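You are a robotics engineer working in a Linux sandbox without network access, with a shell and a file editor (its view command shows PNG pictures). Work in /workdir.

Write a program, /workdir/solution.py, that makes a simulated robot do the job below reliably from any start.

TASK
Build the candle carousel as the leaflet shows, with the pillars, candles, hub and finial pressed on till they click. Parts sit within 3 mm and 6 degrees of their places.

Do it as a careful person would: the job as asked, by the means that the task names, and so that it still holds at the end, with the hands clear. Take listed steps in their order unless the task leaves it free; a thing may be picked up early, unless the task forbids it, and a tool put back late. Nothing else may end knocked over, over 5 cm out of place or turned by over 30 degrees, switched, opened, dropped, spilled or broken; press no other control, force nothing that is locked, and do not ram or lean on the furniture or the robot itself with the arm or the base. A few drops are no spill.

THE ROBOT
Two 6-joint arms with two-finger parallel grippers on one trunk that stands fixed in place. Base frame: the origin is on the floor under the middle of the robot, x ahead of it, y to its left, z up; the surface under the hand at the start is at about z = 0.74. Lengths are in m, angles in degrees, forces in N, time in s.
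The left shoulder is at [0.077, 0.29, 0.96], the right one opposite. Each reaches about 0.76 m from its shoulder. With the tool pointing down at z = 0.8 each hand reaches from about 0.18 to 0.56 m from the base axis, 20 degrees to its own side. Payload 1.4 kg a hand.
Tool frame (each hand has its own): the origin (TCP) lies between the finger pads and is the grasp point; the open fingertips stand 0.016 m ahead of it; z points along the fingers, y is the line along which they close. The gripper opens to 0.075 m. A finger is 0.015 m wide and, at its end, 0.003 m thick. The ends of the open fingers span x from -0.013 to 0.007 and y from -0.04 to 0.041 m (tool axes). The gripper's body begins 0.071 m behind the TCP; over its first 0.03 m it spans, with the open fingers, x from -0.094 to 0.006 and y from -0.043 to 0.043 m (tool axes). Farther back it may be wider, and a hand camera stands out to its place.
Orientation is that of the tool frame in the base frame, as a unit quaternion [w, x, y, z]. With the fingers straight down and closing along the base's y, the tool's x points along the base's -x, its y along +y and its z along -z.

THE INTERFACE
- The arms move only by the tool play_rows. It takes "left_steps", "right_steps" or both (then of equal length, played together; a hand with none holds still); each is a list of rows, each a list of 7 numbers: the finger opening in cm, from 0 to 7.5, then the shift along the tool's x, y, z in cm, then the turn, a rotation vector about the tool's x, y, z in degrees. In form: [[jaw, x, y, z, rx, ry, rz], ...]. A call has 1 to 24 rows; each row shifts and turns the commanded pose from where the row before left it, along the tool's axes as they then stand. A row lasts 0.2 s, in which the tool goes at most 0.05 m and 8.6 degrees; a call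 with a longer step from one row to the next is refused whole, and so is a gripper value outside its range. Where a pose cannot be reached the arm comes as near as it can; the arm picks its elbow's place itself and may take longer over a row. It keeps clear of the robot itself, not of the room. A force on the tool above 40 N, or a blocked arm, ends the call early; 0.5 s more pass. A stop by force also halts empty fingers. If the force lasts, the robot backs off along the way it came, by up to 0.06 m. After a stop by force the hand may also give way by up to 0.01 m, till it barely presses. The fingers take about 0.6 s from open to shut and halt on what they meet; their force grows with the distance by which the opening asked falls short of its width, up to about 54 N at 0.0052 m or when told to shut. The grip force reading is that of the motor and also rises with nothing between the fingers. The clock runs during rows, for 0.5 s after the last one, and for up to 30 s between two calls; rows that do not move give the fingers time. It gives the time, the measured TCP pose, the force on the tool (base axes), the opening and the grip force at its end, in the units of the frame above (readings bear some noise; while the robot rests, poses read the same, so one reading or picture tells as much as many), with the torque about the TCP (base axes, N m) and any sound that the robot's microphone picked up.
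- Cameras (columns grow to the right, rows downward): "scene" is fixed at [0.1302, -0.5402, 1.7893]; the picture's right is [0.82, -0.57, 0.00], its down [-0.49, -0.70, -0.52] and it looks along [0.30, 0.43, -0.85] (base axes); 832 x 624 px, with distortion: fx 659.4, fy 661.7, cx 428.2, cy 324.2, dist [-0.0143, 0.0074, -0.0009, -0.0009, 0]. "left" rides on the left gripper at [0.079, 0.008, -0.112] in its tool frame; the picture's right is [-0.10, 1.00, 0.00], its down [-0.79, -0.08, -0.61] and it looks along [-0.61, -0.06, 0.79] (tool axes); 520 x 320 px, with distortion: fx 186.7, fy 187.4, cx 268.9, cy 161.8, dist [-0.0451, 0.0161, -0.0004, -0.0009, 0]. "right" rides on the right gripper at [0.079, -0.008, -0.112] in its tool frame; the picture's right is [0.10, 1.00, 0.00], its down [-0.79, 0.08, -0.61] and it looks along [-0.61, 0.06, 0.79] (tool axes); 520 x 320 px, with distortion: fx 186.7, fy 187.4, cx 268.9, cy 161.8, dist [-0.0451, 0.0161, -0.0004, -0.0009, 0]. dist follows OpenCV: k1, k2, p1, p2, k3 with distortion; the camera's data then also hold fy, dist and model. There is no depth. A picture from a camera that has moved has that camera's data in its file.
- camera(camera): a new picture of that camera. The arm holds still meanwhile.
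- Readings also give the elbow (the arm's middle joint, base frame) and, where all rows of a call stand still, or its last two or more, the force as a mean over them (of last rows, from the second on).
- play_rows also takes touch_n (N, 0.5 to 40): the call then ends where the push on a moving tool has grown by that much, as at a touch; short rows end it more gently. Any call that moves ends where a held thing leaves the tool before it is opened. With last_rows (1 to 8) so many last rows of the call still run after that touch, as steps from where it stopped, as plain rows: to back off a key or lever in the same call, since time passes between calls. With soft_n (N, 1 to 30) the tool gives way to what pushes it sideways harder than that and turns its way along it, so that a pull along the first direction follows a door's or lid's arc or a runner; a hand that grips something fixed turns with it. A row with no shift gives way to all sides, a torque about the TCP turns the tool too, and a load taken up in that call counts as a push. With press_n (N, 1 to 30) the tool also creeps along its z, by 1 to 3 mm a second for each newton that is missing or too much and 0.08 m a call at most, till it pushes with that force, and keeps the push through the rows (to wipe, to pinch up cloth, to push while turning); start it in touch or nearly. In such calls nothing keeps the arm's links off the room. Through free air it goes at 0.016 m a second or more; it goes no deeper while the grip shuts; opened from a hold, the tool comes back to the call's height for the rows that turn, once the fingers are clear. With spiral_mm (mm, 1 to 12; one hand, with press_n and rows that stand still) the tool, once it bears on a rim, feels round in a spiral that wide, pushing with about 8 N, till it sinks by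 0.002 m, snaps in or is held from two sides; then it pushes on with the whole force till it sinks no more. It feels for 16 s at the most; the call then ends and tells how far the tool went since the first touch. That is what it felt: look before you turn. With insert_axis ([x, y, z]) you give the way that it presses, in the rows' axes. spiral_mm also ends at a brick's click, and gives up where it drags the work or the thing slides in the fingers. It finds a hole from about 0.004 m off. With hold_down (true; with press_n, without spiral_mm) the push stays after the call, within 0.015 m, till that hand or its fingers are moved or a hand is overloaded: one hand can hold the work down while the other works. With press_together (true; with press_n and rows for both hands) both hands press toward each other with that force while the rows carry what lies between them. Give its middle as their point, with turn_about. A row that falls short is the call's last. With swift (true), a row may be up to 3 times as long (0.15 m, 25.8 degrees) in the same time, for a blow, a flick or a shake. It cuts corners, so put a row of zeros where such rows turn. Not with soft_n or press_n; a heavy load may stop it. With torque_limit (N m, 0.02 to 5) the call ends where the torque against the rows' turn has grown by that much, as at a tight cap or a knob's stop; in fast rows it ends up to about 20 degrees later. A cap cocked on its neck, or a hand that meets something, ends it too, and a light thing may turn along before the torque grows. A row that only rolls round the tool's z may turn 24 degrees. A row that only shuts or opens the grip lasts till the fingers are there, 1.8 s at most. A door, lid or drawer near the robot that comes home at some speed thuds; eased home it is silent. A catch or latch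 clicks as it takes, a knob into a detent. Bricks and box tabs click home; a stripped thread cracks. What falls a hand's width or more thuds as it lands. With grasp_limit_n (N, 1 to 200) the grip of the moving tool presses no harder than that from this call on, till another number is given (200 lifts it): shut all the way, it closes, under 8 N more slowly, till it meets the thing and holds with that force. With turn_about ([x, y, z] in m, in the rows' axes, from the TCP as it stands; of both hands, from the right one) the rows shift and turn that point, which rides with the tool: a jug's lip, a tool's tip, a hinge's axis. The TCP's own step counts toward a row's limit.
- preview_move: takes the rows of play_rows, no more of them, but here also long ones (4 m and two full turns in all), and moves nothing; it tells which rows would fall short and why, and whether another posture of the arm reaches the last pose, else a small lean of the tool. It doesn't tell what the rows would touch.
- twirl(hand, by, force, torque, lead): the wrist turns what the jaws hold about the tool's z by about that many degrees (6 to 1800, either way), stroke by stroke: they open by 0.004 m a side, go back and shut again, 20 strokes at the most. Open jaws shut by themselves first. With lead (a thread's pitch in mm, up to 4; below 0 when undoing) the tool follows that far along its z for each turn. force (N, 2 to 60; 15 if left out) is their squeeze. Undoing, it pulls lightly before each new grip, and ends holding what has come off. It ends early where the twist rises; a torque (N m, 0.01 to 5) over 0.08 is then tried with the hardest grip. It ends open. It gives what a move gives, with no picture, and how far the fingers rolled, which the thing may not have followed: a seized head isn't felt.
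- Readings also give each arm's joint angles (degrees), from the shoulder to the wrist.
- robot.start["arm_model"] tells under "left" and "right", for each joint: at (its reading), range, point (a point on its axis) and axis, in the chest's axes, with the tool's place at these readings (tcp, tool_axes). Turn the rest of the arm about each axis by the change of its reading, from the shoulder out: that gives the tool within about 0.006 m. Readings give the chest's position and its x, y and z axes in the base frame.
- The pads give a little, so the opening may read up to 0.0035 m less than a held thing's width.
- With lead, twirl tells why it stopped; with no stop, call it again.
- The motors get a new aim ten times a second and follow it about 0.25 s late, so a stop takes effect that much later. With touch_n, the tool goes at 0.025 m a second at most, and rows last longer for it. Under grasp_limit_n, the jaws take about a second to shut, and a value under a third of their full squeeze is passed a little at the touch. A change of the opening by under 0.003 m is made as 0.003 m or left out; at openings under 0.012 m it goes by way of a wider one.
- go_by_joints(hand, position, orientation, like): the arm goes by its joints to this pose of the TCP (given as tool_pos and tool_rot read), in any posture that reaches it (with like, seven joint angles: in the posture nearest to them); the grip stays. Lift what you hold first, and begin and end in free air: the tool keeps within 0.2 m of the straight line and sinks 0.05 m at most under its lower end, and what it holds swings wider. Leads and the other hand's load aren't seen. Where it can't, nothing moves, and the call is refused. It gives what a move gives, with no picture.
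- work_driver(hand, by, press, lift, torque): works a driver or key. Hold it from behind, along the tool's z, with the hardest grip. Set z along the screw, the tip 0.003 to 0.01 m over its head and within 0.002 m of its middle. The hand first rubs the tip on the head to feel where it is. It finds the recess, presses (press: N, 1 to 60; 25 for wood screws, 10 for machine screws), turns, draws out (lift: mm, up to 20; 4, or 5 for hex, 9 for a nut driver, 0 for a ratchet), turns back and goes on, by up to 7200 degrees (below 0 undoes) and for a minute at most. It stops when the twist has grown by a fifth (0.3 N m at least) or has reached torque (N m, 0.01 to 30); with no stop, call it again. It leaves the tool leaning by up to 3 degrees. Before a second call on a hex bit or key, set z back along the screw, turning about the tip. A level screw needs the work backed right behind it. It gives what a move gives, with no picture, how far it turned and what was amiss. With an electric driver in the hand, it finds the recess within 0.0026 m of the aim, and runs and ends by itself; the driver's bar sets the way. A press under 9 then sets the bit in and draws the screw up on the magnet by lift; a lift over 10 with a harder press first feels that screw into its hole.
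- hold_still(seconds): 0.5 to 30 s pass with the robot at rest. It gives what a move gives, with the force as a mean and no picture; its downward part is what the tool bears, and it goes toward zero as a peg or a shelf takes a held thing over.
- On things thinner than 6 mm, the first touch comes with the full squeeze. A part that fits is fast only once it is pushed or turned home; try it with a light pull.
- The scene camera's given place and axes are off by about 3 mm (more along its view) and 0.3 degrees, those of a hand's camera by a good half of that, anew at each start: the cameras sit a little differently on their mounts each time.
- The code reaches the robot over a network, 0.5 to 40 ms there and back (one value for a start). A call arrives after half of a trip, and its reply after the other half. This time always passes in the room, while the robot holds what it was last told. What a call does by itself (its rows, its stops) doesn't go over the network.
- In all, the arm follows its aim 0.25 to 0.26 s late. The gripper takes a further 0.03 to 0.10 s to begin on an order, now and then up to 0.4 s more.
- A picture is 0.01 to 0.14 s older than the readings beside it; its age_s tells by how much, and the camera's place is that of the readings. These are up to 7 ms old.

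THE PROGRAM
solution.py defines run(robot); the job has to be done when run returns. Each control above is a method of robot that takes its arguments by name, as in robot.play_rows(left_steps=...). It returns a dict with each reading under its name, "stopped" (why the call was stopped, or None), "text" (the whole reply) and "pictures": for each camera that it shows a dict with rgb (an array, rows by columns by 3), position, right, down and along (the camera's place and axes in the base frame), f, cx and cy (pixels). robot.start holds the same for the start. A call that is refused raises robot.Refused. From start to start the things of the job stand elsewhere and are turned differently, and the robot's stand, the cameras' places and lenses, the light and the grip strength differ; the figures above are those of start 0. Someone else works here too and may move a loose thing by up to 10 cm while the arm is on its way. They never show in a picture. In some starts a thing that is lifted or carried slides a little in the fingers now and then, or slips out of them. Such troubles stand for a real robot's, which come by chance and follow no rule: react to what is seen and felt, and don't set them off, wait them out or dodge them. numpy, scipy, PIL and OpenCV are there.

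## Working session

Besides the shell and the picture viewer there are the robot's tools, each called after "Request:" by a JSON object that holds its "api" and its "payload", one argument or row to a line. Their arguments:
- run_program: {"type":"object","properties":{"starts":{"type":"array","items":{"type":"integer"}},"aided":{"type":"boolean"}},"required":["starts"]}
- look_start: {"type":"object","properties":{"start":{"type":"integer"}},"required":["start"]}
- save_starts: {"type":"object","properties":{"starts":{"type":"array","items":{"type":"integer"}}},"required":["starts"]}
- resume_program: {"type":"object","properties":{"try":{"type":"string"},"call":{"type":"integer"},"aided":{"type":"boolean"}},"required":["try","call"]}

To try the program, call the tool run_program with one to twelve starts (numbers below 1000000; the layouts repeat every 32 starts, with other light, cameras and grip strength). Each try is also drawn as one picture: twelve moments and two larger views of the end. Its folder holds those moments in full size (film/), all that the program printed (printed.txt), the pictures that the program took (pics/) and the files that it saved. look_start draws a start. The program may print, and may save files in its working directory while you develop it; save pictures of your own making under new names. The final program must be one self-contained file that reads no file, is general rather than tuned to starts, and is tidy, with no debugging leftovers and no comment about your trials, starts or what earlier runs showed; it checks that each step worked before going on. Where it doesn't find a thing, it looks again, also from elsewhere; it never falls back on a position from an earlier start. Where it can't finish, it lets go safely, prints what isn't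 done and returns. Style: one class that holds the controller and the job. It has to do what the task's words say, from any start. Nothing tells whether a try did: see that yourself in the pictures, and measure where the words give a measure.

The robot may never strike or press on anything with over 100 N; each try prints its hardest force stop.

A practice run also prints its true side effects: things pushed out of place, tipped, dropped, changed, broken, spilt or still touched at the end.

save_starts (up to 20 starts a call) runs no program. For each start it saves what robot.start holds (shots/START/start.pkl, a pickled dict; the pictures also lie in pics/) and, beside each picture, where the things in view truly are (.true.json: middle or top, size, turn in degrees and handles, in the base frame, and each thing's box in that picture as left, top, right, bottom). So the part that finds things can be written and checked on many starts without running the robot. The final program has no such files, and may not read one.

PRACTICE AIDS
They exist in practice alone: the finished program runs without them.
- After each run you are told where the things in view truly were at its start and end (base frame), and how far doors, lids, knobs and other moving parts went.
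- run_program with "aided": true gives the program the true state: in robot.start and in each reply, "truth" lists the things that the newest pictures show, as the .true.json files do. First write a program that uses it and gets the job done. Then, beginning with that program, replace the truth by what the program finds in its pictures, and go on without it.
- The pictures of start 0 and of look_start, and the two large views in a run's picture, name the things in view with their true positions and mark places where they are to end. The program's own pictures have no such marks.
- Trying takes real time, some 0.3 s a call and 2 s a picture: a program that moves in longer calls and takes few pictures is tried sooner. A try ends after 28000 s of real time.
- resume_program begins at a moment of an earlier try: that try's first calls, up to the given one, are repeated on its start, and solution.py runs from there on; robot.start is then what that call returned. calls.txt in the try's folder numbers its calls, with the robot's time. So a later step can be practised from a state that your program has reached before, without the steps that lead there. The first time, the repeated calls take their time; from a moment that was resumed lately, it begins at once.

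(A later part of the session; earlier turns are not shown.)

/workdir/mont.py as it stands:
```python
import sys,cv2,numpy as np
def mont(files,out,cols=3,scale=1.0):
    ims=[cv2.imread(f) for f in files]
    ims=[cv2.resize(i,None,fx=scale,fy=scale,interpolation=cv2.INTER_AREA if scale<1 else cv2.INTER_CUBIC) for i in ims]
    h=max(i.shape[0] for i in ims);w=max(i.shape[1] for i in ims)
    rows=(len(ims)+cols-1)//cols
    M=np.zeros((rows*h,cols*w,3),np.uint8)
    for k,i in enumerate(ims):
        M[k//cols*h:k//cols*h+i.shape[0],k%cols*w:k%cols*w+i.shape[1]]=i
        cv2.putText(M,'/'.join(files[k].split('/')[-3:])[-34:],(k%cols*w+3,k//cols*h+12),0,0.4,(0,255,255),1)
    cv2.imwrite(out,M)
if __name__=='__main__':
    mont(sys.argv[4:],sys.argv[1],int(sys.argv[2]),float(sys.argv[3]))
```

View /workdir/v/m.png

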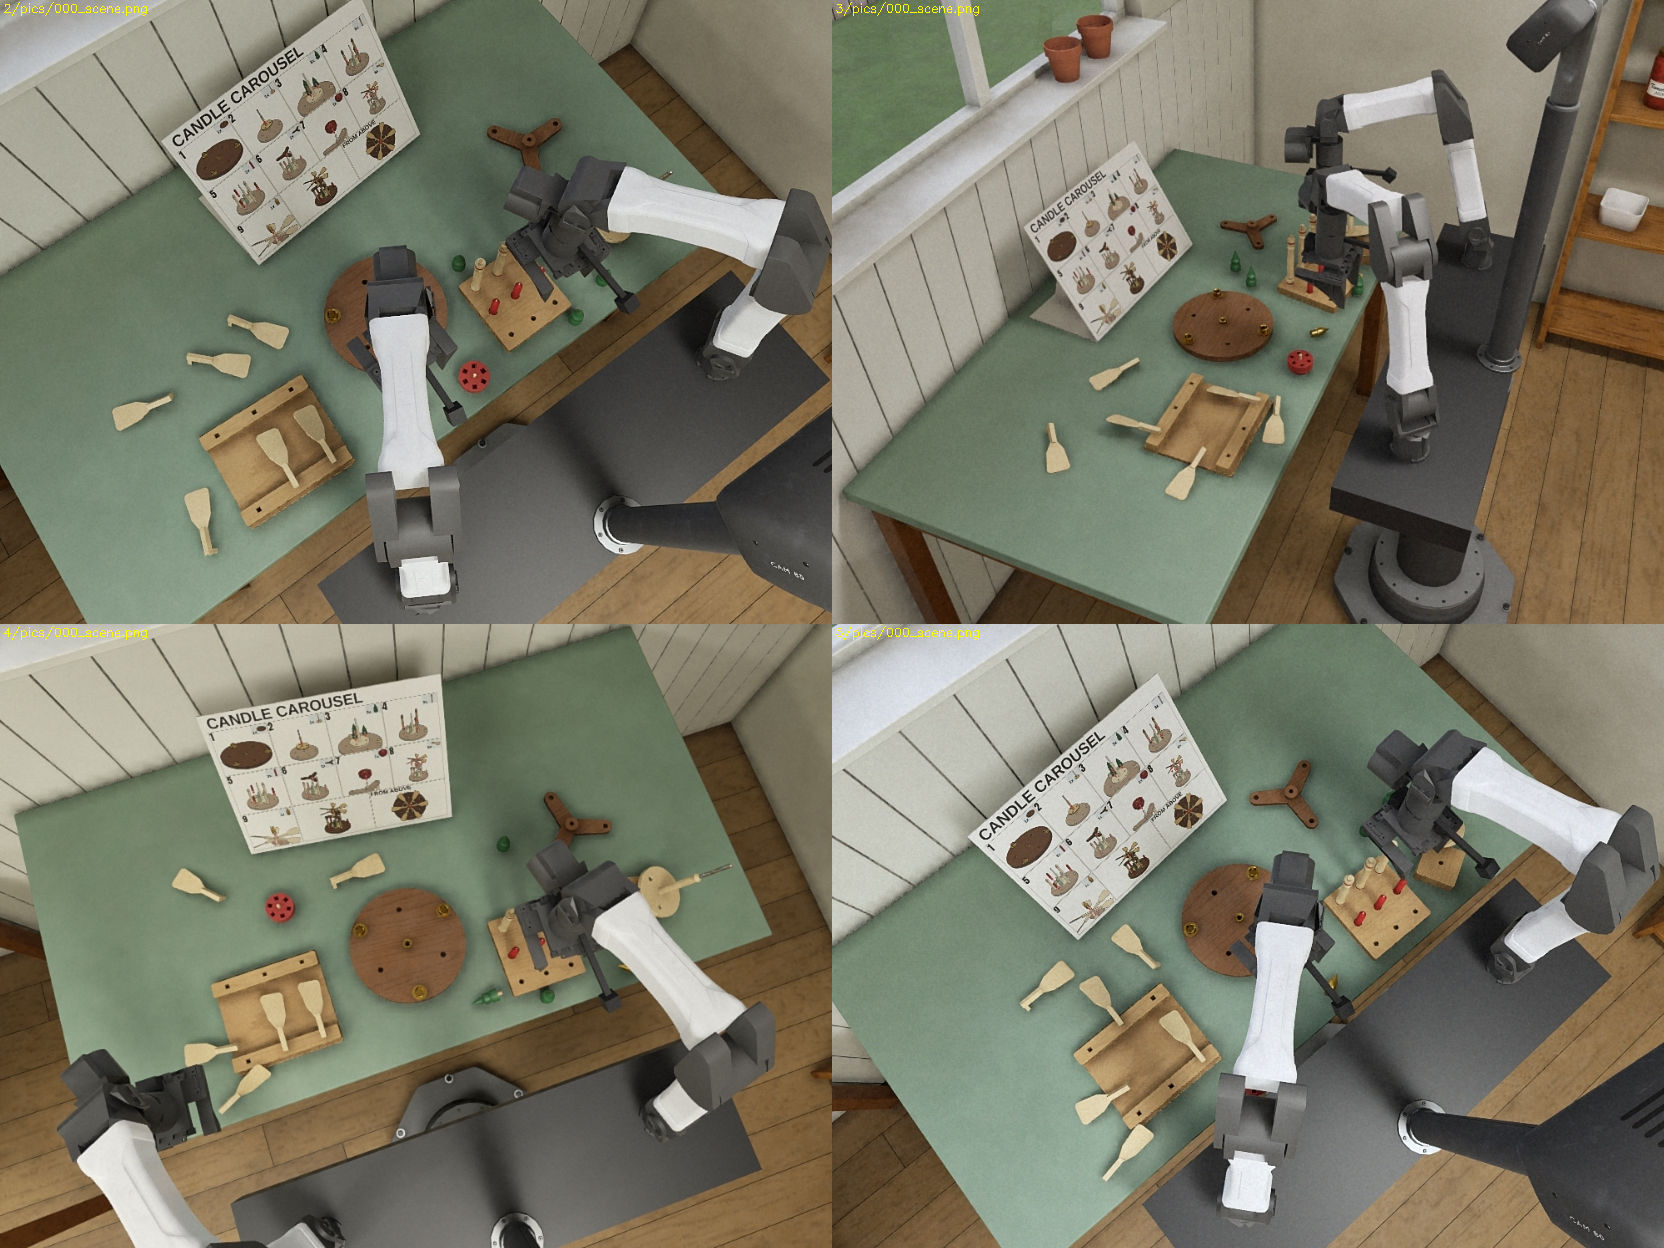

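```bash
cd /workdir; python3 - <<'E'
import json
for s in range(32):
    T={}
    for c in ['scene','left','right']:
        for t in json.load(open(f'shots/{s}/pics/000_{c}.true.json'))['things']:
            T[(t['name'],tuple(t['centre']))]=t
    print('==',s,len(T))
    import collections
    g=collections.defaultdict(list)
    for k,t in T.items(): g[t['name']].append(t)
    print(' | '.join(n[:5]+' '+' '.join(f"({t['centre'][0]*1000:.0f},{t['centre'][1]*1000:.0f},{t['centre'][2]*1000:.0f};{t['yaw']:.0f},{t['tilt']})" for t in ts) for n,ts in sorted(g.items()) if n not in('candle',)))
    if s<8:
        for n,ts in g.items():
            if n not in ('vane','pillar','candle','fir tree','turntable','three-armed yoke','carousel base'): print(n,ts[0])
E
```

```text
== 0 16
carou (504,101,756;-93,0) | fir t (485,-121,771;-172,0) (272,6,771;43,0) (299,-45,771;-175,0) | pilla (428,-88,825;-92,0) (426,-140,825;-92,0) | three (622,-370,752;-167,0) | turnt (311,-350,830;-70,25) | vane (405,566,747;64,31) (381,321,752;61,30) (593,293,747;10,31) (642,541,747;-177,31) (540,390,767;0,2) (705,375,747;-95,31)
== 1 16
carou (461,112,756;-83,0) | fir t (464,-140,771;153,0) (223,-295,771;89,0) (376,-248,751;-176,97) | pilla (386,-59,825;-88,0) (387,-111,825;-88,0) | three (627,-281,752;162,0) | turnt (363,-421,830;88,25) | vane (299,591,747;-157,31) (340,390,767;0,2) (201,334,747;-81,31) (575,588,747;144,31) (601,389,747;17,31) (490,315,767;0,2)
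== 2 16
carou (484,85,756;-93,0) | fir t (481,-83,771;-109,0) (296,-286,771;3,0) (267,-195,771;130,0) | pilla (423,-78,825;-90,0) (423,-130,825;-90,0) | three (623,-345,752;-58,0) | turnt (371,-399,830;169,25) | vane (365,554,747;-17,31) (371,385,767;-3,2) (367,310,767;-3,2) (598,540,747;75,31) (601,296,747;-146,31) (590,387,747;-134,31)
== 3 16
carou (561,4,756;-88,0) | fir t (560,-161,771;166,0) (619,-203,771;-131,0) (311,-231,771;-164,0) | pilla (468,-183,825;-100,0) (460,-235,825;-100,0) | three (668,-379,752;-84,0) | turnt (413,-470,830;81,25) | vane (446,421,751;84,32) (345,231,747;107,31) (440,215,767;0,2) (590,365,767;0,2) (712,232,747;56,31) (718,464,747;130,31)
== 4 16
carou (505,9,756;-95,0) | fir t (638,-242,771;84,0) (355,-104,752;1,98) (319,-215,771;107,0) | pilla (473,-178,825;-90,0) (473,-230,825;-90,0) | three (651,-385,752;-78,0) | turnt (433,-530,830;-122,25) | vane (342,392,755;-64,21) (440,290,767;0,2) (440,215,767;0,2) (431,429,751;80,32) (755,370,747;43,31) (681,59,747;-83,31)
== 5 16
carou (455,-12,756;-86,0) | fir t (227,80,771;156,0) (432,-332,771;83,0) (448,-412,771;-9,0) | pilla (352,-186,825;-91,0) (351,-238,825;-91,0) | three (575,-266,752;85,0) | turnt (364,-455,830;-136,25) | vane (350,402,751;79,32) (248,428,754;-80,8) (340,215,767;0,2) (593,361,747;-86,31) (490,290,767;0,2) (540,179,747;6,31)
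== 6 16
carou (409,116,756;-88,0) | fir t (424,-86,771;174,0) (520,-143,771;-56,0) (212,-134,771;-46,0) | pilla (373,-78,825;-90,0) (373,-130,825;-90,0) | three (515,-316,752;64,0) | turnt (249,-380,830;-160,25) | vane (340,465,767;0,2) (222,130,747;-95,31) (363,384,755;38,31) (490,465,767;0,2) (401,579,747;156,31) (565,282,747;-6,31)
== 7 16
carou (492,49,756;-88,0) | fir t (260,-92,771;-124,0) (302,-183,771;175,0) (277,-342,771;134,0) | pilla (447,-128,825;-84,0) (452,-180,825;-84,0) | three (609,-287,752;87,0) | turnt (387,-480,830;-69,25) | vane (353,507,747;-77,31) (295,265,754;-58,15) (297,443,747;102,31) (560,501,747;81,31) (540,340,767;0,2) (631,238,747;26,31)
== 8 16
carou (409,110,756;-87,0) | fir t (215,-84,771;-114,0) (212,-282,771;27,0) (451,-139,771;135,0) | pilla (380,-100,825;-87,0) (383,-152,825;-87,0) | three (587,-309,752;-16,0) | turnt (361,-447,830;-131,25) | vane (415,560,747;-106,31) (340,390,767;0,2) (340,315,767;0,2) (203,335,744;-66,30) (577,485,747;65,31) (631,295,747;43,31)
== 9 16
carou (514,35,756;-95,0) | fir t (568,-164,771;24,0) (304,-320,751;176,97) (614,-175,771;-170,0) | pilla (457,-153,825;-98,0) (450,-205,825;-98,0) | three (629,-374,752;-6,0) | turnt (413,-467,838;-63,0) | vane (451,411,767;-3,2) (448,336,767;-3,2) (351,272,747;107,31) (648,469,747;14,31) (484,543,747;-63,31) (656,245,747;-159,31)
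== 10 16
carou (423,157,756;-85,0) | fir t (263,118,771;-148,0) (206,61,771;-3,0) (187,-107,751;-126,100) | pilla (360,-25,825;-81,0) (369,-76,825;-81,0) | three (567,-221,752;-109,0) | turnt (289,-372,830;-80,25) | vane (529,375,747;-94,31) (340,440,767;0,2) (299,318,750;5,16) (384,630,747;-69,31) (237,478,747;101,31) (553,525,747;11,31)
== 11 16
carou (452,-9,756;-92,0) | fir t (518,-167,771;15,0) (266,-20,771;-155,0) (429,-208,771;-52,0) | pilla (347,-184,825;-88,0) (348,-236,825;-88,0) | three (510,-384,752;82,0) | turnt (304,-522,830;-47,25) | vane (286,483,747;-152,31) (201,336,744;54,30) (360,222,761;171,4) (623,313,747;-146,31) (472,366,754;100,9) (569,171,747;6,31)
== 12 16
carou (501,42,756;-98,0) | fir t (456,-403,771;175,0) (446,-282,771;-88,0) (536,-138,771;-22,0) | pilla (395,-157,825;-91,0) (394,-209,825;-91,0) | three (693,-325,752;139,0) | turnt (324,-500,830;158,25) | vane (273,394,747;-81,31) (540,251,747;-86,31) (406,309,755;93,31) (413,500,747;166,31) (645,487,747;-142,31) (634,340,747;-58,31)
== 13 16
carou (425,42,756;-90,0) | fir t (441,-329,771;-126,0) (444,-218,771;25,0) (240,73,771;130,0) | pilla (350,-124,825;-84,0) (356,-176,825;-84,0) | three (574,-230,752;96,0) | turnt (331,-455,830;-10,25) | vane (393,505,747;10,31) (340,340,767;0,2) (227,329,747;77,31) (581,507,747;110,31) (580,318,747;0,31) (549,224,747;-3,31)
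== 14 16
carou (440,10,756;-97,0) | fir t (580,-206,771;12,0) (521,-218,771;-1,0) (448,-452,771;-40,0) | pilla (457,-195,825;-107,0) (442,-245,825;-107,0) | three (624,-359,752;-126,0) | turnt (263,-421,830;-94,25) | vane (387,406,751;97,32) (376,244,762;93,12) (569,472,747;44,31) (716,387,747;157,31) (556,279,767;-1,2) (555,204,767;-1,2)
== 15 16
carou (461,-43,756;91,0) | fir t (484,-192,771;-116,0) (459,-262,771;64,0) (383,-348,771;161,0) | pilla (402,-206,825;-90,0) (402,-258,825;-90,0) | three (509,-440,752;-83,0) | turnt (293,-572,830;-85,25) | vane (374,307,752;-111,30) (347,449,747;154,31) (264,41,747;136,31) (613,354,747;-110,31) (490,240,767;0,2) (628,138,747;17,31)
== 16 16
carou (532,21,756;-85,0) | fir t (311,-163,771;-88,0) (354,2,771;57,0) (317,-105,771;130,0) | pilla (473,-178,825;-90,0) (473,-230,825;-90,0) | three (614,-341,752;21,0) | turnt (427,-516,830;-63,25) | vane (402,351,767;9,2) (612,457,747;54,31) (424,203,767;9,2) (459,504,747;-21,31) (772,301,747;94,31) (572,225,767;9,2)
== 17 16
carou (470,96,756;-94,0) | fir t (260,-34,771;-55,0) (268,-95,771;60,0) (488,-65,771;45,0) | pilla (423,-78,825;-90,0) (423,-130,825;-90,0) | three (619,-224,752;-39,0) | turnt (388,-373,830;156,25) | vane (269,393,747;120,43) (417,573,747;-173,31) (429,294,751;-105,32) (635,530,747;20,31) (540,390,767;0,2) (563,300,747;-136,31)
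== 18 16
carou (472,11,756;-91,0) | fir t (277,-45,771;74,0) (257,-308,771;-110,0) (621,-180,771;-124,0) | pilla (408,-188,825;-92,0) (406,-240,825;-92,0) | three (577,-365,752;172,0) | turnt (364,-433,844;-110,0) | vane (257,236,747;-97,31) (415,472,751;90,32) (375,238,767;0,2) (574,375,747;-61,31) (395,340,755;-69,31) (609,197,747;170,31)
== 19 16
carou (559,-4,756;-96,0) | fir t (365,-119,771;-95,0) (321,-35,771;-122,0) (577,-160,771;-178,0) | pilla (475,-176,825;-87,0) (478,-228,825;-87,0) | three (646,-403,752;-105,0) | turnt (443,-436,844;-126,0) | vane (440,365,767;0,2) (444,251,755;82,31) (316,194,747;-87,31) (455,485,747;136,31) (698,357,747;14,31) (630,208,747;-151,31)
== 20 16
carou (513,170,756;-100,0) | fir t (288,192,771;-16,0) (494,-12,771;-174,0) (601,-18,771;168,0) | pilla (412,-26,825;-96,0) (407,-78,825;-96,0) | three (704,-183,752;89,0) | turnt (323,-274,844;156,3) | vane (332,609,747;152,31) (409,420,755;180,31) (390,365,767;0,2) (540,515,767;0,2) (604,373,747;162,31) (485,610,747;32,31)
== 21 16
carou (378,0,756;-90,0) | fir t (195,-278,759;72,73) (189,-378,751;86,97) (261,-331,763;-77,57) | pilla (341,-168,825;-85,0) (345,-220,825;-85,0) | three (547,-331,752;71,0) | turnt (246,-523,838;24,0) | vane (398,523,747;134,31) (307,284,767;-5,2) (301,209,767;-5,2) (527,357,747;-68,31) (574,73,747;-118,31) (190,241,747;-96,31)
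== 22 16
carou (478,35,756;2,0) | fir t (520,-222,771;-143,0) (231,-12,771;20,0) (372,-124,771;-133,0) | pilla (407,-202,825;-95,0) (402,-254,825;-95,0) | three (645,-361,752;-167,0) | turnt (323,-527,838;-78,0) | vane (371,430,751;71,32) (367,336,767;-15,2) (305,193,757;85,7) (602,338,747;-29,31) (254,242,747;113,31) (586,220,747;4,31)
== 23 16
carou (413,67,756;-93,0) | fir t (323,-407,771;-3,0) (207,-153,771;159,0) (437,-125,771;71,0) | pilla (396,-116,825;-85,0) (401,-168,825;-85,0) | three (591,-349,752;-103,0) | turnt (556,-153,838;-72,0) | vane (264,442,747;37,31) (246,265,747;96,31) (334,253,767;-1,2) (585,485,747;-111,31) (555,275,747;-40,31) (582,44,747;-97,31)
== 24 16
carou (547,-3,756;-83,0) | fir t (681,-217,771;157,0) (322,-160,771;-6,0) (322,-412,771;168,0) | pilla (474,-172,825;-89,0) (475,-224,825;-89,0) | three (790,-352,752;-39,0) | turnt (483,-424,844;-107,0) | vane (431,361,753;77,34) (310,207,744;-57,30) (440,215,767;0,2) (566,484,747;-171,31) (697,301,747;31,31) (590,215,767;0,2)
== 25 16
carou (510,92,756;-89,0) | fir t (532,-88,771;162,0) (318,-219,771;-29,0) (326,-263,771;180,0) | pilla (446,-65,825;-88,0) (448,-117,825;-88,0) | three (721,-209,752;114,0) | turnt (458,-414,830;-10,25) | vane (523,601,747;103,31) (448,373,767;-2,2) (445,298,767;-2,2) (732,456,747;22,31) (648,221,747;-80,31) (637,342,747;-27,31)
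== 26 16
carou (552,97,756;-82,0) | fir t (534,-74,771;128,0) (569,-356,771;113,0) (366,-24,771;-154,0) | pilla (473,-78,825;-90,0) (473,-130,825;-90,0) | three (611,-222,752;82,0) | turnt (415,-317,844;-152,3) | vane (440,465,767;0,2) (316,322,747;55,31) (440,315,767;0,2) (650,302,747;-28,31) (593,522,747;141,31) (452,598,747;157,31)
== 27 16
carou (437,13,756;-85,0) | fir t (264,47,771;109,0) (218,8,771;-33,0) (226,-230,771;-49,0) | pilla (373,-178,825;-90,0) (373,-230,825;-90,0) | three (536,-278,752;-31,0) | turnt (219,-403,830;-27,25) | vane (348,349,767;-1,2) (346,274,767;-1,2) (344,199,767;-1,2) (605,233,747;41,31) (219,313,747;114,44) (459,495,747;-174,31)
== 28 16
carou (443,5,756;-83,0) | fir t (247,30,771;-157,0) (443,-212,771;-1,0) (256,-104,771;-108,0) | pilla (381,-203,825;-104,0) (368,-254,825;-104,0) | three (551,-416,752;-98,0) | turnt (324,-532,830;5,25) | vane (202,300,744;-67,30) (358,377,752;-81,30) (340,215,767;0,2) (555,436,747;5,31) (646,276,747;127,31) (482,160,747;29,31)
== 29 16
carou (415,39,756;-95,0) | fir t (479,-135,771;-148,0) (210,-356,771;99,0) (213,-106,771;63,0) | pilla (373,-128,825;-90,0) (373,-180,825;-90,0) | three (625,-297,752;-105,0) | turnt (362,-422,830;179,25) | vane (372,525,747;173,31) (357,335,755;19,31) (410,236,764;-3,1) (591,463,747;-101,31) (490,340,767;0,2) (240,314,747;109,31)
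== 30 16
carou (550,-3,756;-88,0) | fir t (369,-144,771;-71,0) (620,-203,771;158,0) (313,-269,771;166,0) | pilla (516,-186,825;-92,0) (515,-238,825;-92,0) | three (664,-361,752;18,0) | turnt (404,-506,838;38,0) | vane (462,386,752;-28,30) (440,290,767;0,2) (440,215,767;0,2) (760,288,747;-13,31) (590,290,767;0,2) (613,190,747;-69,31)
== 31 16
carou (522,107,756;-72,0) | fir t (469,-216,771;8,0) (296,-25,771;19,0) (557,-116,771;131,0) | pilla (423,-78,825;-90,0) (423,-130,825;-90,0) | three (612,-280,752;-162,0) | turnt (411,-412,838;78,0) | vane (354,589,747;-77,31) (400,414,755;45,31) (263,216,747;-97,31) (590,488,747;38,31) (540,390,767;0,2) (540,315,767;0,2)
```

```bash
cd /workdir; python3 - <<'E'
import cv2,numpy as np
ims=[]
for s,(x0,y0,x1,y1) in [(4,(190,45,460,235)),(2,(155,0,425,270))]:
    im=cv2.imread(f'shots/{s}/pics/000_scene.png')[y0:y1,x0:x1]
    ims.append(cv2.resize(im,None,fx=4,fy=4,interpolation=cv2.INTER_CUBIC))
cv2.imwrite('v/a.png',ims[0])
E
python3 mont.py v/m.png 3 0.66 shots/{6,7,8,9,10,11,12,13,14}/pics/000_scene.png
```

```text
(no output)
```

View /workdir/v/m.png

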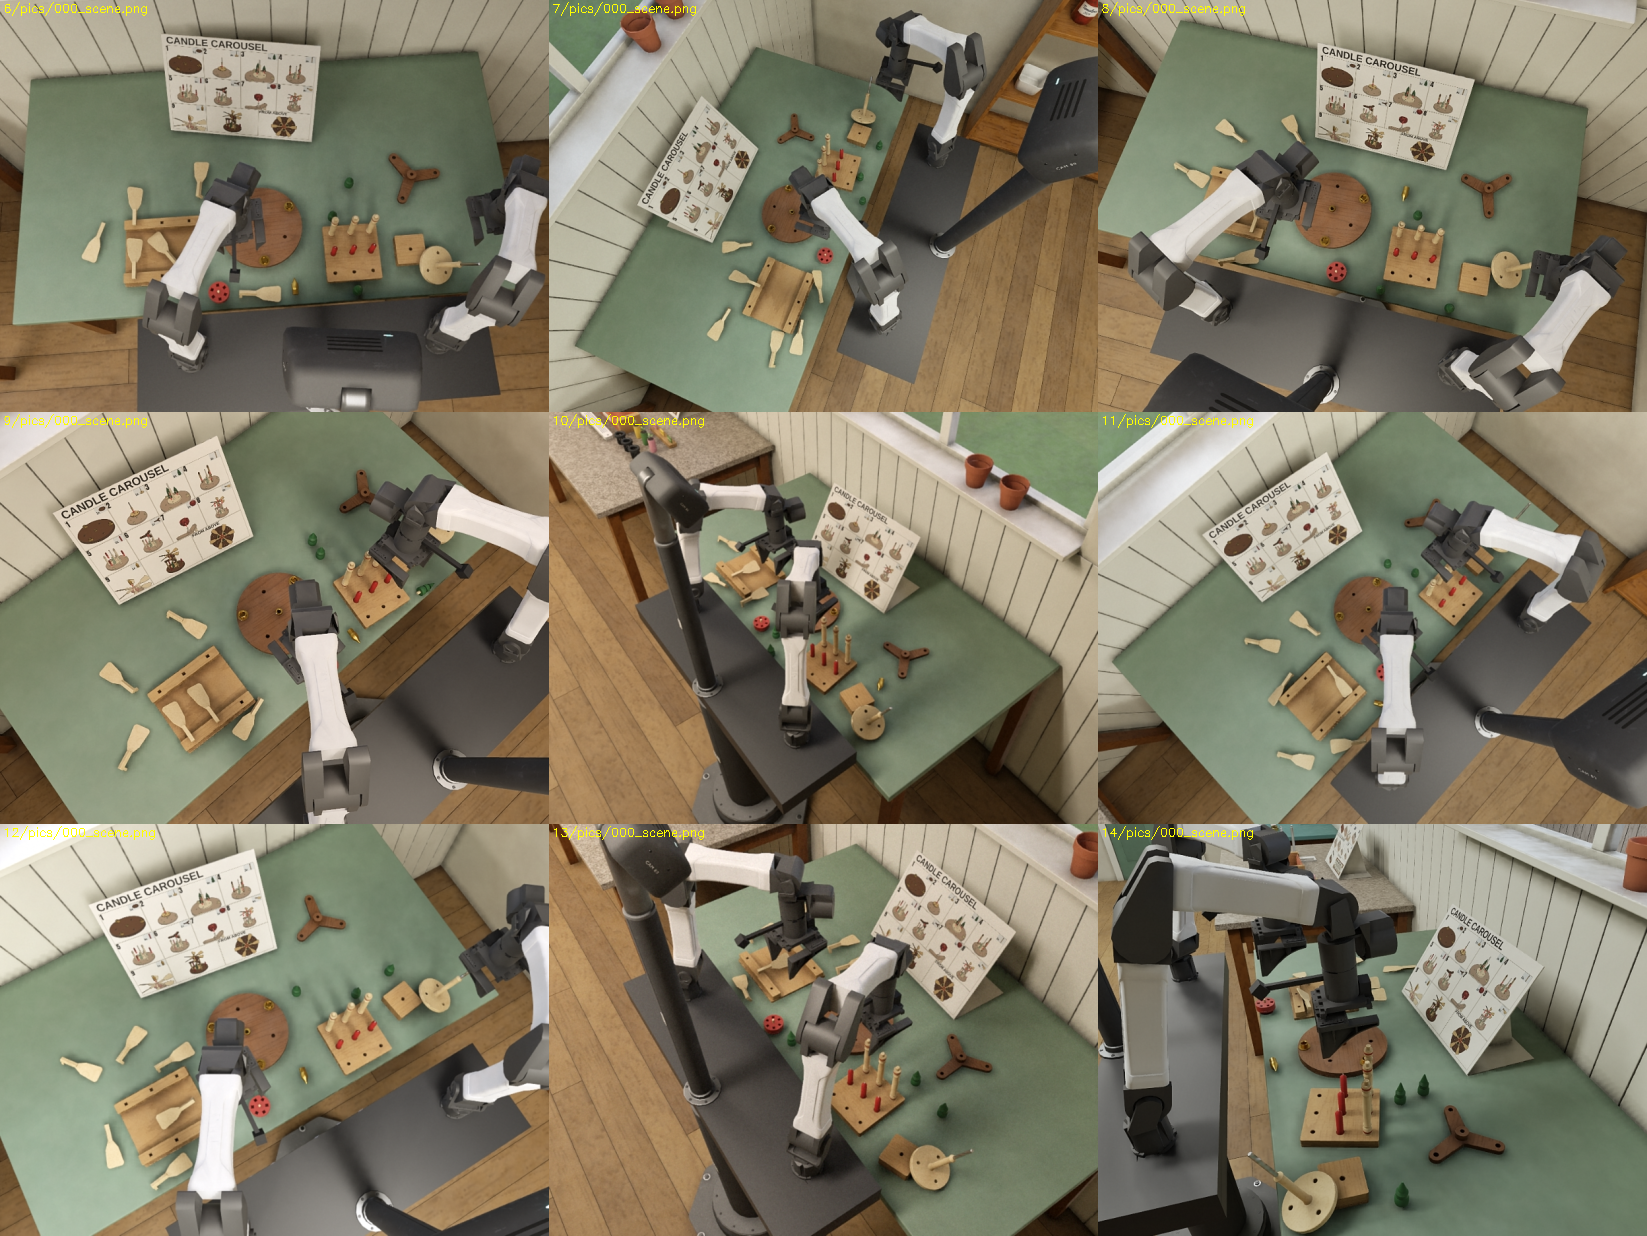

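View /workdir/v/a.png

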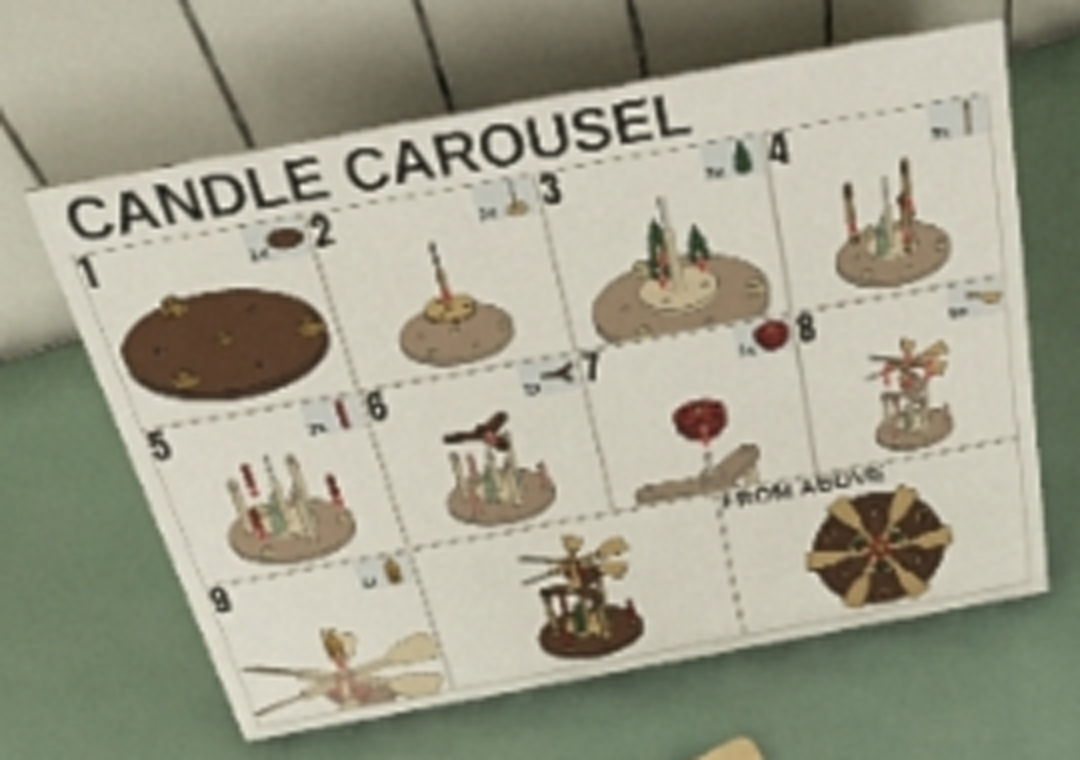

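```bash
cd /workdir
cat > kin.py <<'E'
import numpy as np
from scipy.spatial.transform import Rotation as Rot
def rv(v): return Rot.from_rotvec(v).as_matrix()
def logR(R): return Rot.from_matrix(R).as_rotvec()
def q2R(q): return Rot.from_quat([q[1],q[2],q[3],q[0]]).as_matrix()
def R2q(R):
    q=Rot.from_matrix(R).as_quat(); return [q[3],q[0],q[1],q[2]]
def tool_R(heading,pitch=0.0):
    """fingers down, camera side facing away from heading; pitch>0 points the fingers toward heading"""
    R0=np.diag([-1.,1,-1])
    return rv([0,0,np.radians(heading)])@rv([0,-np.radians(pitch),0])@R0
class Arm:
    def __init__(s,m,chest):
        idx=[0,1,3,4,5,6]
        s.at=np.radians(np.array(m['at'])[idx]); s.lim=np.radians(np.array(m['range'])[idx])
        s.pt=np.array(m['point'])[idx]+chest; a=np.array(m['axis'])[idx]; s.ax=a/np.linalg.norm(a,axis=1)[:,None]
        s.tcp=np.array(m['tcp'])+chest; u,_,v=np.linalg.svd(np.array(m['tool_axes']).T); s.R=u@v
    def fk(s,q,full=False):
        R=np.eye(3);t=np.zeros(3);P=[];A=[]
        for i in range(6):
            P.append(R@s.pt[i]+t);A.append(R@s.ax[i])
            Ri=rv(s.ax[i]*(q[i]-s.at[i]))
            t=R@(s.pt[i]-Ri@s.pt[i])+t;R=R@Ri
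        p=R@s.tcp+t
        if full: return p,R@s.R,np.array(P),np.array(A)
        return p,R@s.R
    def ik(s,p,R,q0=None):
        q=s.at.copy() if q0 is None else np.array(q0,float)
        for it in range(60):
            pp,RR,P,A=s.fk(q,True)
            e=np.r_[p-pp,0.2*logR(R@RR.T)]
            if np.linalg.norm(e)<1e-5: break
            J=np.r_[np.cross(A,pp-P).T,0.2*A.T]
            dq=J.T@np.linalg.solve(J@J.T+1e-4*np.eye(6),e)
            dq*=min(1,0.4/max(1e-9,abs(dq).max()))
            q=np.clip(q+dq,s.lim[:,0],s.lim[:,1])
        return q,np.linalg.norm(e)
E
python3 - <<'E'
import sys;sys.path.insert(0,'/workdir')
import pickle,numpy as np
from kin import *
np.set_printoptions(precision=4,suppress=True,linewidth=150)
for s in [0,1,7]:
  d=pickle.load(open(f'/workdir/shots/{s}/start.pkl','rb'))
  for h in ['left','right']:
    a=Arm(d['arm_model'][h],np.array(d['chest position']))
    p,R,P,A=a.fk(np.radians([0,0,90,0,90,0]),True)
    print(s,h,p,R.ravel());
    if s==0: print(np.c_[P,A])
a=Arm(d['arm_model']['left'],np.array(d['chest position']))
for pitch in [-30,-15,0,15,30,45,60,90]:
    out=[]
    for z in [0.75,0.8,0.9,0.97,1.02,1.08]:
        ok=[r for r in np.arange(0.06,0.8,0.02) if a.ik(np.array([0.06+r,0.3,z]),tool_R(0,pitch),np.radians([0,30,90,50,90,0]))[1]<1e-3]
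        out.append(f"z{z}: {min(ok):.2f}-{max(ok):.2f}" if ok else f'z{z}: -')
    print(pitch,out)
E
```

```text
0 left [0.5655 0.3    1.2398] [-0.0001 -0.      1.     -0.      1.      0.     -1.     -0.     -0.0001]
[[ 0.0601  0.3     0.9189  0.      0.     -1.    ]
 [ 0.0801  0.3     0.9598  0.      1.      0.    ]
 [ 0.0801  0.3     1.2238  0.      1.      0.    ]
 [ 0.3251  0.3     1.2838  0.      1.     -0.    ]
 [ 0.3992  0.3     1.3234  0.0001 -0.      1.    ]
 [ 0.4344  0.3     1.2838 -1.     -0.      0.0001]]
0 right [ 0.5654 -0.3     1.2397] [ 0. -0.  1. -0.  1.  0. -1. -0.  0.]
[[ 0.0601 -0.3     0.9189  0.      0.      1.    ]
 [ 0.0801 -0.3     0.9598 -0.      1.      0.    ]
 [ 0.0801 -0.3     1.2238 -0.      1.      0.    ]
 [ 0.3251 -0.3     1.2838 -0.      1.      0.    ]
 [ 0.3992 -0.3     1.3232 -0.     -0.     -1.    ]
 [ 0.4345 -0.3     1.2837  1.      0.0001  0.    ]]
1 left [0.5655 0.3    1.2401] [ 0.  0.  1.  0.  1. -0. -1.  0.  0.]
1 right [ 0.5654 -0.2999  1.24  ] [ 0. -0.  1.  0.  1.  0. -1.  0.  0.]
7 left [0.5653 0.3002 1.2401] [-0. -0.  1. -0.  1.  0. -1. -0. -0.]
7 right [ 0.5653 -0.2999  1.24  ] [-0.0001 -0.0001  1.     -0.      1.      0.0001 -1.     -0.     -0.0001]
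-30 ['z0.75: 0.06-0.34', 'z0.8: 0.06-0.34', 'z0.9: 0.06-0.26', 'z0.97: -', 'z1.02: -', 'z1.08: -']
-15 ['z0.75: 0.06-0.42', 'z0.8: 0.06-0.42', 'z0.9: 0.06-0.36', 'z0.97: 0.08-0.26', 'z1.02: -', 'z1.08: -']
0 ['z0.75: 0.06-0.48', 'z0.8: 0.06-0.48', 'z0.9: 0.06-0.44', 'z0.97: 0.06-0.38', 'z1.02: 0.14-0.30', 'z1.08: -']
15 ['z0.75: 0.12-0.54', 'z0.8: 0.06-0.54', 'z0.9: 0.06-0.52', 'z0.97: 0.06-0.48', 'z1.02: 0.10-0.44', 'z1.08: 0.18-0.34']
30 ['z0.75: 0.20-0.60', 'z0.8: 0.16-0.60', 'z0.9: 0.06-0.58', 'z0.97: 0.06-0.56', 'z1.02: 0.06-0.52', 'z1.08: 0.10-0.48']
45 ['z0.75: 0.26-0.66', 'z0.8: 0.24-0.66', 'z0.9: 0.12-0.64', 'z0.97: 0.06-0.62', 'z1.02: 0.06-0.60', 'z1.08: 0.06-0.56']
60 ['z0.75: 0.34-0.72', 'z0.8: 0.30-0.72', 'z0.9: 0.18-0.70', 'z0.97: 0.14-0.68', 'z1.02: 0.10-0.66', 'z1.08: 0.06-0.64']
90 ['z0.75: 0.60-0.74', 'z0.8: 0.56-0.76', 'z0.9: 0.48-0.76', 'z0.97: 0.34-0.76', 'z1.02: 0.24-0.76', 'z1.08: 0.20-0.74']
```

```bash
cd /workdir; cat > solution.py <<'E'
import sys,os,time,pickle
sys.path.insert(0,'/workdir')
import numpy as np
from scipy.spatial.transform import Rotation as Rot
def rv(v): return Rot.from_rotvec(v).as_matrix()
def logR(R): return Rot.from_matrix(R).as_rotvec()
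def q2R(q): return Rot.from_quat([q[1],q[2],q[3],q[0]]).as_matrix()
def tool_R(heading,pitch=0.0):
    return rv([0,0,np.radians(heading)])@rv([0,-np.radians(pitch),0])@np.diag([-1.,1,-1])
np.set_printoptions(precision=4,suppress=True,linewidth=150)
def run(robot):
    print(os.getcwd(),os.listdir('.'),os.path.exists('/workdir/kin.py'),os.cpu_count(),sys.version)
    t0=time.process_time(); a=np.random.rand(1000,1000); (a@a); print('cpu',time.process_time()-t0)
    S={'r':robot.start}
    cmd={h:(np.array(robot.start[h+'_tool_pos']),q2R(robot.start[h+'_tool_rot'])) for h in('left','right')}
    def move(h,p,R,jaw=7.5,**kw):
        p0,R0=cmd[h]; p=np.array(p,float); w=logR(R0.T@R)
        n=int(max(1,np.ceil(np.linalg.norm(p-p0)/0.04),np.ceil(np.degrees(np.linalg.norm(w))/7)))
        rows=[]
        for i in range(n):
            Ri=R0@rv(w*i/n)
            rows.append([jaw,*(Ri.T@(p-p0)/n*100),*np.degrees(w/n)])
        rows=[[float(x) for x in r] for r in rows]
        t=time.time()
        r=getattr(robot,'play_rows')(**{h+'_steps':rows},**kw)
        cmd[h]=(p,R)
        print(h,'n',n,'t',r['t'],'real',round(time.time()-t,2),'err',(np.array(r[h+'_tool_pos'])-p)*1000,np.degrees(logR(q2R(r[h+'_tool_rot'])@R.T)),r[h+'_ft_force'],r['stopped'],list(r.get('pictures',{})))
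        return r
    def pic(c):
        t=time.time(); r=robot.camera(camera=c); print('pic',c,r.get('t'),round(time.time()-t,2)); return r
    r=move('right',[0.25,-0.45,1.0],tool_R(-20,0)); print(r['text'])
    r=move('left',[0.25,0.45,1.0],tool_R(20,0))
    r=pic('scene'); print(r['text'],r.keys())
    for p,R in [([0.46,0.1,0.86],tool_R(0,0)),([0.56,0.1,1.0],tool_R(0,40)),([0.4,0.15,0.86],tool_R(0,0)),([0.33,0.14,0.80],tool_R(0,0)),([0.33,0.14,0.86],tool_R(0,0)),([0.38,0.33,0.86],tool_R(0,0)),([0.38,0.33,0.80],tool_R(0,0)),([0.38,0.33,0.86],tool_R(0,0)),([0.53,0.39,0.84],tool_R(0,10)),([0.40,0.56,0.84],tool_R(60,0)),([0.40,0.56,0.79],tool_R(60,0)),([0.40,0.56,0.9],tool_R(60,0))]:
        move('left',p,R); pic('left')
    r=robot.play_rows(left_steps=[[7.5,0,0,0,0,0,0]]*3); print(r['text'])
    r=robot.play_rows(left_steps=[[0,0,0,0,0,0,0]]*1); print(r['text']);pic('left')
    r=robot.play_rows(left_steps=[[2,0,0,0,0,0,0]]*1); print(r['text']);pic('left')
    print(robot.preview_move(left_steps=[[2,0,0,-50,0,0,0]])['text'])
E
```

```text
(no output)
```

Request:
{"api": "run_program", "payload": {
  "starts": [0],
  "aided": true
}}

```text
start 0: the program ran to its end; ended at 26 s after 33 calls; force stops 0; side effects: none; picture: runs/004_start0/film.png
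truly, at the start (base frame, m): carousel base middle [0.504, 0.101, 0.756], turned -93.0 degrees; turntable middle [0.311, -0.35, 0.83], turned -70.0 degrees; fir tree middle [0.485, -0.121, 0.771], turned -172.0 degrees; fir tree middle [0.272, 0.006, 0.771], turned 43.0 degrees; fir tree middle [0.299, -0.045, 0.771], turned -175.0 degrees; three-armed yoke middle [0.622, -0.37, 0.752], turned -167.0 degrees; vane middle [0.405, 0.566, 0.747], turned 64.0 degrees; vane middle [0.381, 0.321, 0.752], turned 61.0 degrees; vane middle [0.593, 0.293, 0.747], turned 10.0 degrees; vane middle [0.642, 0.541, 0.747], turned -177.0 degrees; vane middle [0.54, 0.39, 0.767], turned 0.0 degrees; vane middle [0.705, 0.375, 0.747], turned -95.0 degrees; pillar middle [0.428, -0.088, 0.825], turned -92.0 degrees; candle middle [0.373, -0.086, 0.783], turned -92.0 degrees; pillar middle [0.426, -0.14, 0.825], turned -92.0 degrees; candle middle [0.371, -0.138, 0.783], turned -92.0 degrees
truly, at the end (base frame, m): carousel base middle [0.504, 0.101, 0.756], turned -93.0 degrees; turntable middle [0.311, -0.35, 0.83], turned -70.0 degrees; fir tree middle [0.485, -0.121, 0.771], turned -172.0 degrees; fir tree middle [0.272, 0.006, 0.771], turned 43.0 degrees; fir tree middle [0.299, -0.045, 0.771], turned -175.0 degrees; three-armed yoke middle [0.622, -0.37, 0.752], turned -167.0 degrees; vane middle [0.405, 0.566, 0.747], turned 64.0 degrees; vane middle [0.381, 0.321, 0.752], turned 61.0 degrees; vane middle [0.593, 0.293, 0.747], turned 10.0 degrees; vane middle [0.642, 0.541, 0.747], turned -177.0 degrees; vane middle [0.54, 0.39, 0.767], turned 0.0 degrees; vane middle [0.705, 0.375, 0.747], turned -95.0 degrees; pillar middle [0.428, -0.088, 0.825], turned -92.0 degrees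; candle middle [0.373, -0.086, 0.783], turned -92.0 degrees; pillar middle [0.426, -0.14, 0.825], turned -92.0 degrees; candle middle [0.371, -0.138, 0.783], turned -92.0 degrees
es: [-39.5, 48.7, 0.0, 55.0, 76.9, 89.9, 20.3]
left_elbow: [0.229, 0.4392, 1.1341]
right_tool_pos: [0.2481, -0.4489, 0.9983]
right_tool_rot: [-0.002, 0.177, 0.984, -0.001]
right_ft_force: [0.2, 0.6, -0.6]
right_mean force: [-0.68, 0.88, -0.39]
right_ft_torque: [-0.01, -0.01, 0.0]
right_opening: 0.0751
right_finger_force: 0.0
right_joint angles: [-35.6, 2.4, 0.0, 98.0, 79.8, 90.1, -15.2]
right_elbow: [0.0852, -0.318, 1.224]
left joints allow a turn about the tool's z of: [140.0, -100.0]
chest position: [0.0001, 0.0, 0.9598]
chest axes: [[1.0, 0.0, 0.0], [0.0, 1.0, 0.0], [0.0, 0.0, 1.0]]
t: 24.9
left_tool_pos: [0.3994, 0.5592, 0.8956]
left_tool_rot: [-0.005, -0.5, 0.866, -0.002]
left_ft_force: [-0.2, 0.2, -0.9]
left_mean force: [-1.16, -0.65, -1.2]
left_ft_torque: [0.01, -0.03, -0.02]
left_opening: 0.0
left_finger_force: 31.4
left_joint angles: [-39.5, 48.7, 0.0, 54.8, 77.1, 89.9, 20.5]
left_elbow: [0.229, 0.4392, 1.1341]
right_tool_pos: [0.2481, -0.4489, 0.9983]
right_tool_rot: [-0.002, 0.177, 0.984, -0.001]
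right_ft_force: [0.4, 0.2, -0.8]
right_mean force: [-0.5, 0.71, -0.54]
right_ft_torque: [-0.01, -0.01, -0.06]
right_opening: 0.0751
right_finger_force: 0.0
right_joint angles: [-35.6, 2.4, 0.0, 98.0, 79.8, 90.1, -15.2]
right_elbow: [0.0852, -0.318, 1.224]
left joints allow a turn about the tool's z of: [140.0, -100.0]
chest position: [0.0001, 0.0, 0.9598]
chest axes: [[1.0, 0.0, 0.0], [0.0, 1.0, 0.0], [0.0, 0.0, 1.0]]
pic left None 0.32
t: 25.8
left_tool_pos: [0.3995, 0.5592, 0.8955]
left_tool_rot: [-0.005, -0.5, 0.866, -0.002]
left_ft_force: [1.0, 0.9, -0.8]
left_mean force: [1.07, 0.89, -0.02]
left_ft_torque: [0.0, -0.02, 0.02]
left_opening: 0.02
left_finger_force: 0.1
left_joint angles: [-39.5, 48.7, 0.0, 54.8, 77.1, 89.9, 20.5]
left_elbow: [0.229, 0.4392, 1.1341]
right_tool_pos: [0.2481, -0.4489, 0.9983]
right_tool_rot: [-0.002, 0.177, 0.984, -0.001]
right_ft_force: [-0.2, 1.7, -0.9]
right_mean force: [-0.63, 1.03, -0.5]
right_ft_torque: [-0.03, 0.02, -0.04]
right_opening: 0.0751
right_finger_force: 0.1
right_joint angles: [-35.6, 2.4, 0.0, 98.0, 79.8, 90.1, -15.2]
right_elbow: [0.0852, -0.318, 1.224]
left joints allow a turn about the tool's z of: [140.0, -100.0]
chest position: [0.0001, 0.0, 0.9598]
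chest axes: [[1.0, 0.0, 0.0], [0.0, 1.0, 0.0], [0.0, 0.0, 1.0]]
pic left None 0.31
left hand would fall short: row 1 (row 1: joint 4 at its end (1 is at the shoulder); short by 0.457 m and 0.0 degrees; no clear posture reaches the last pose from here)
```

```bash
cd /workdir; ls runs/004_start0 runs/004_start0/pics; head -90 runs/004_start0/printed.txt | cut -c1-220; head -20 runs/004_start0/calls.txt | cut -c1-200
```

```text
runs/004_start0:
calls.txt
film
film.png
pics
printed.txt
solution.py

runs/004_start0/pics:
000_left.json
000_left.png
000_right.json
000_right.png
000_scene.json
000_scene.png
003_scene.json
003_scene.png
005_left.json
005_left.png
007_left.json
007_left.png
010_left.json
010_left.png
012_left.json
012_left.png
014_left.json
014_left.png
016_left.json
016_left.png
018_left.json
018_left.png
021_left.json
021_left.png
023_left.json
023_left.png
025_left.json
025_left.png
027_left.json
027_left.png
030_left.json
030_left.png
033_left.json
033_left.png
035_left.json
035_left.png
/workdir/runs/004_start0 ['.link', 'solution.py', 'printed.txt', 'pics'] True 2 3.13.15 (main, Aug  5 2026, 12:25:43) [GCC 15.3.0]
cpu 0.058148796
right n 9 t 2.4 real 0.63 err [-2.4  1.5 -2. ] [ 0.0398  0.2257 -0.3944] [-3.7, 2.9, -4.2] None []
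t: 2.4
left_tool_pos: [0.3034, 0.1379, 1.0146]
left_tool_rot: [-0.001, 0.002, 1.0, -0.003]
left_ft_force: [1.0, -0.1, 0.5]
left_ft_torque: [0.03, 0.02, 0.02]
left_opening: 0.0751
left_finger_force: 0.1
left_joint angles: [29.3, 13.2, 0.0, 81.9, 84.8, 89.7, 29.1]
left_elbow: [0.1299, 0.261, 1.217]
right_tool_pos: [0.2476, -0.4485, 0.998]
right_tool_rot: [-0.002, 0.177, 0.984, 0.0]
right_ft_force: [-3.7, 2.9, -4.2]
right_ft_torque: [-0.04, -0.04, -0.08]
right_opening: 0.0751
right_finger_force: 0.1
right_joint angles: [-35.5, 2.4, 0.0, 98.1, 79.8, 90.1, -15.1]
right_elbow: [0.0852, -0.318, 1.224]
right joints allow a turn about the tool's z of: [140.0, -100.0]
chest position: [0.0001, 0.0, 0.9598]
chest axes: [[1.0, 0.0, 0.0], [0.0, 1.0, 0.0], [0.0, 0.0, 1.0]]
left n 8 t 4.6 real 0.54 err [-2.2 -0.8 -0.8] [-0.1328  0.093   0.2816] [-4.5, -3.4, -3.4] None []
pic scene None 0.85
taken dict_keys(['stopped', 'text', 'taken', 'truth', 'pictures'])
left n 11 t 7.3 real 0.64 err [2.4 1.  0.7] [-0.3438 -0.3438  0.    ] [4.8, -1.6, 0.3] None []
pic left None 0.37
left n 6 t 9.1 real 0.41 err [ 0.7 -1.  -2.8] [-0.186   0.6307  0.1761] [10.5, -6.2, 4.6] None []
pic left None 1.18
left n 6 t 10.9 real 0.42 err [ 1.3 -0.5  5. ] [-0.2292 -0.6875 -0.1146] [3.9, -2.7, 0.3] None []
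pic left None 0.58
left n 3 t 12.1 real 0.41 err [1.  1.8 0.2] [ 0.1146  0.2292 -0.3438] [3.6, -1.0, -0.3] None []
pic left None 0.31
left n 2 t 13.0 real 0.24 err [-1.2  1.2 -1.5] [ 0.3438  0.3438 -0.1146] [-3.9, 2.6, -1.6] None []
pic left None 0.32
left n 5 t 14.6 real 0.37 err [-2.5  0.3  0.9] [ 0.4584 -0.3438  0.3438] [-1.3, -0.7, -0.8] None []
pic left None 0.34
left n 2 t 15.6 real 0.24 err [0.  0.7 3.5] [ 0.4584 -0.2292  0.3438] [-1.0, 0.3, 2.2] None []
pic left None 0.3
left n 2 t 16.5 real 0.25 err [-1.7  0.6  0.3] [0.4584 0.4584 0.3438] [0.9, -1.2, -1.6] None []
pic left None 0.55
left n 5 t 18.1 real 0.38 err [ 1.1 -2.2  2.2] [ 0.1884 -0.2125  0.4766] [-10.0, -1.7, -1.4] None []
pic left None 0.31
left n 9 t 20.5 real 0.53 err [0.5 0.9 1.8] [ 0.2292 -0.3971 -0.5102] [-4.6, -4.2, -0.1] None []
pic left None 0.45
left n 2 t 21.4 real 0.24 err [0.6 2.6 2.3] [ 0.2291 -0.3969 -0.4108] [-3.5, -3.1, 1.8] None []
pic left None 0.31
left n 3 t 22.6 real 0.3 err [-1.  -0.9 -5.7] [-0.5423  0.4809 -0.2544] [-6.1, -5.3, -3.2] None []
pic left None 0.7
t: 23.8
left_tool_pos: [0.3992, 0.5594, 0.8945]
left_tool_rot: [-0.005, -0.499, 0.867, -0.002]
left_ft_force: [-1.0, -0.2, -0.9]
left_mean force: [-0.76, -0.5, -1.12]
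left_ft_torque: [0.03, -0.01, -0.01]
left_opening: 0.0751
left_finger_force: 0.0
left_joint angles: [-39.5, 48.7, 0.0, 55.0, 76.9, 89.9, 20.3]
left_elbow: [0.229, 0.4392, 1.1341]
right_tool_pos: [0.2481, -0.4489, 0.9983]
right_tool_rot: [-0.002, 0.177, 0.984, -0.001]
right_ft_force: [0.2, 0.6, -0.6]
right_mean force: [-0.68, 0.88, -0.39]
right_ft_torque: [-0.01, -0.01, 0.0]
right_opening: 0.0751
right_finger_force: 0.0
right_joint angles: [-35.6, 2.4, 0.0, 98.0, 79.8, 90.1, -15.2]
right_elbow: [0.0852, -0.318, 1.224]
left joints allow a turn about the tool's z of: [140.0, -100.0]
chest position: [0.0001, 0.0, 0.9598]
chest axes: [[1.0, 0.0, 0.0], [0.0, 1.0, 0.0], [0.0, 0.0, 1.0]]
t: 24.9
left_tool_pos: [0.3994, 0.5592, 0.8956]
left_tool_rot: [-0.005, -0.5, 0.866, -0.002]
left_ft_force: [-0.2, 0.2, -0.9]
left_mean force: [-1.16, -0.65, -1.2]
left_ft_torque: [0.01, -0.03, -0.02]
left_opening: 0.0
left_finger_force: 31.4
left_joint angles: [-39.5, 48.7, 0.0, 54.8, 77.1, 89.9, 20.5]
left_elbow: [0.229, 0.4392, 1.1341]
right_tool_pos: [0.2481, -0.4489, 0.9983]
right_tool_rot: [-0.002, 0.177, 0.984, -0.001]
right_ft_force: [0.4, 0.2, -0.8]
right_mean force: [-0.5, 0.71, -0.54]
right_ft_torque: [-0.01, -0.01, -0.06]
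right_opening: 0.0751
right_finger_force: 0.0
right_joint angles: [-35.6, 2.4, 0.0, 98.0, 79.8, 90.1, -15.2]
1 2.4 s play_rows
2 4.6 s play_rows
3 4.6 s camera
4 7.3 s play_rows
5 7.4 s camera
6 9.1 s play_rows
7 9.2 s camera
8 10.9 s play_rows
9 10.9 s camera
10 12.1 s play_rows
11 12.1 s camera
12 13.0 s play_rows
13 13.1 s camera
14 14.6 s play_rows
15 14.6 s camera
16 15.6 s play_rows
17 15.6 s camera
18 16.5 s play_rows
19 16.6 s camera
20 18.1 s play_rows
```

```bash
cd /workdir; p=runs/004_start0/pics; python3 mont.py v/m.png 2 1.6 $p/005_left.png $p/007_left.png $p/010_left.png $p/012_left.png $p/016_left.png $p/018_left.png;  python3 mont.py v/m2.png 2 1.6 $p/023_left.png $p/025_left.png $p/027_left.png $p/033_left.png
```

```text
(no output)
```

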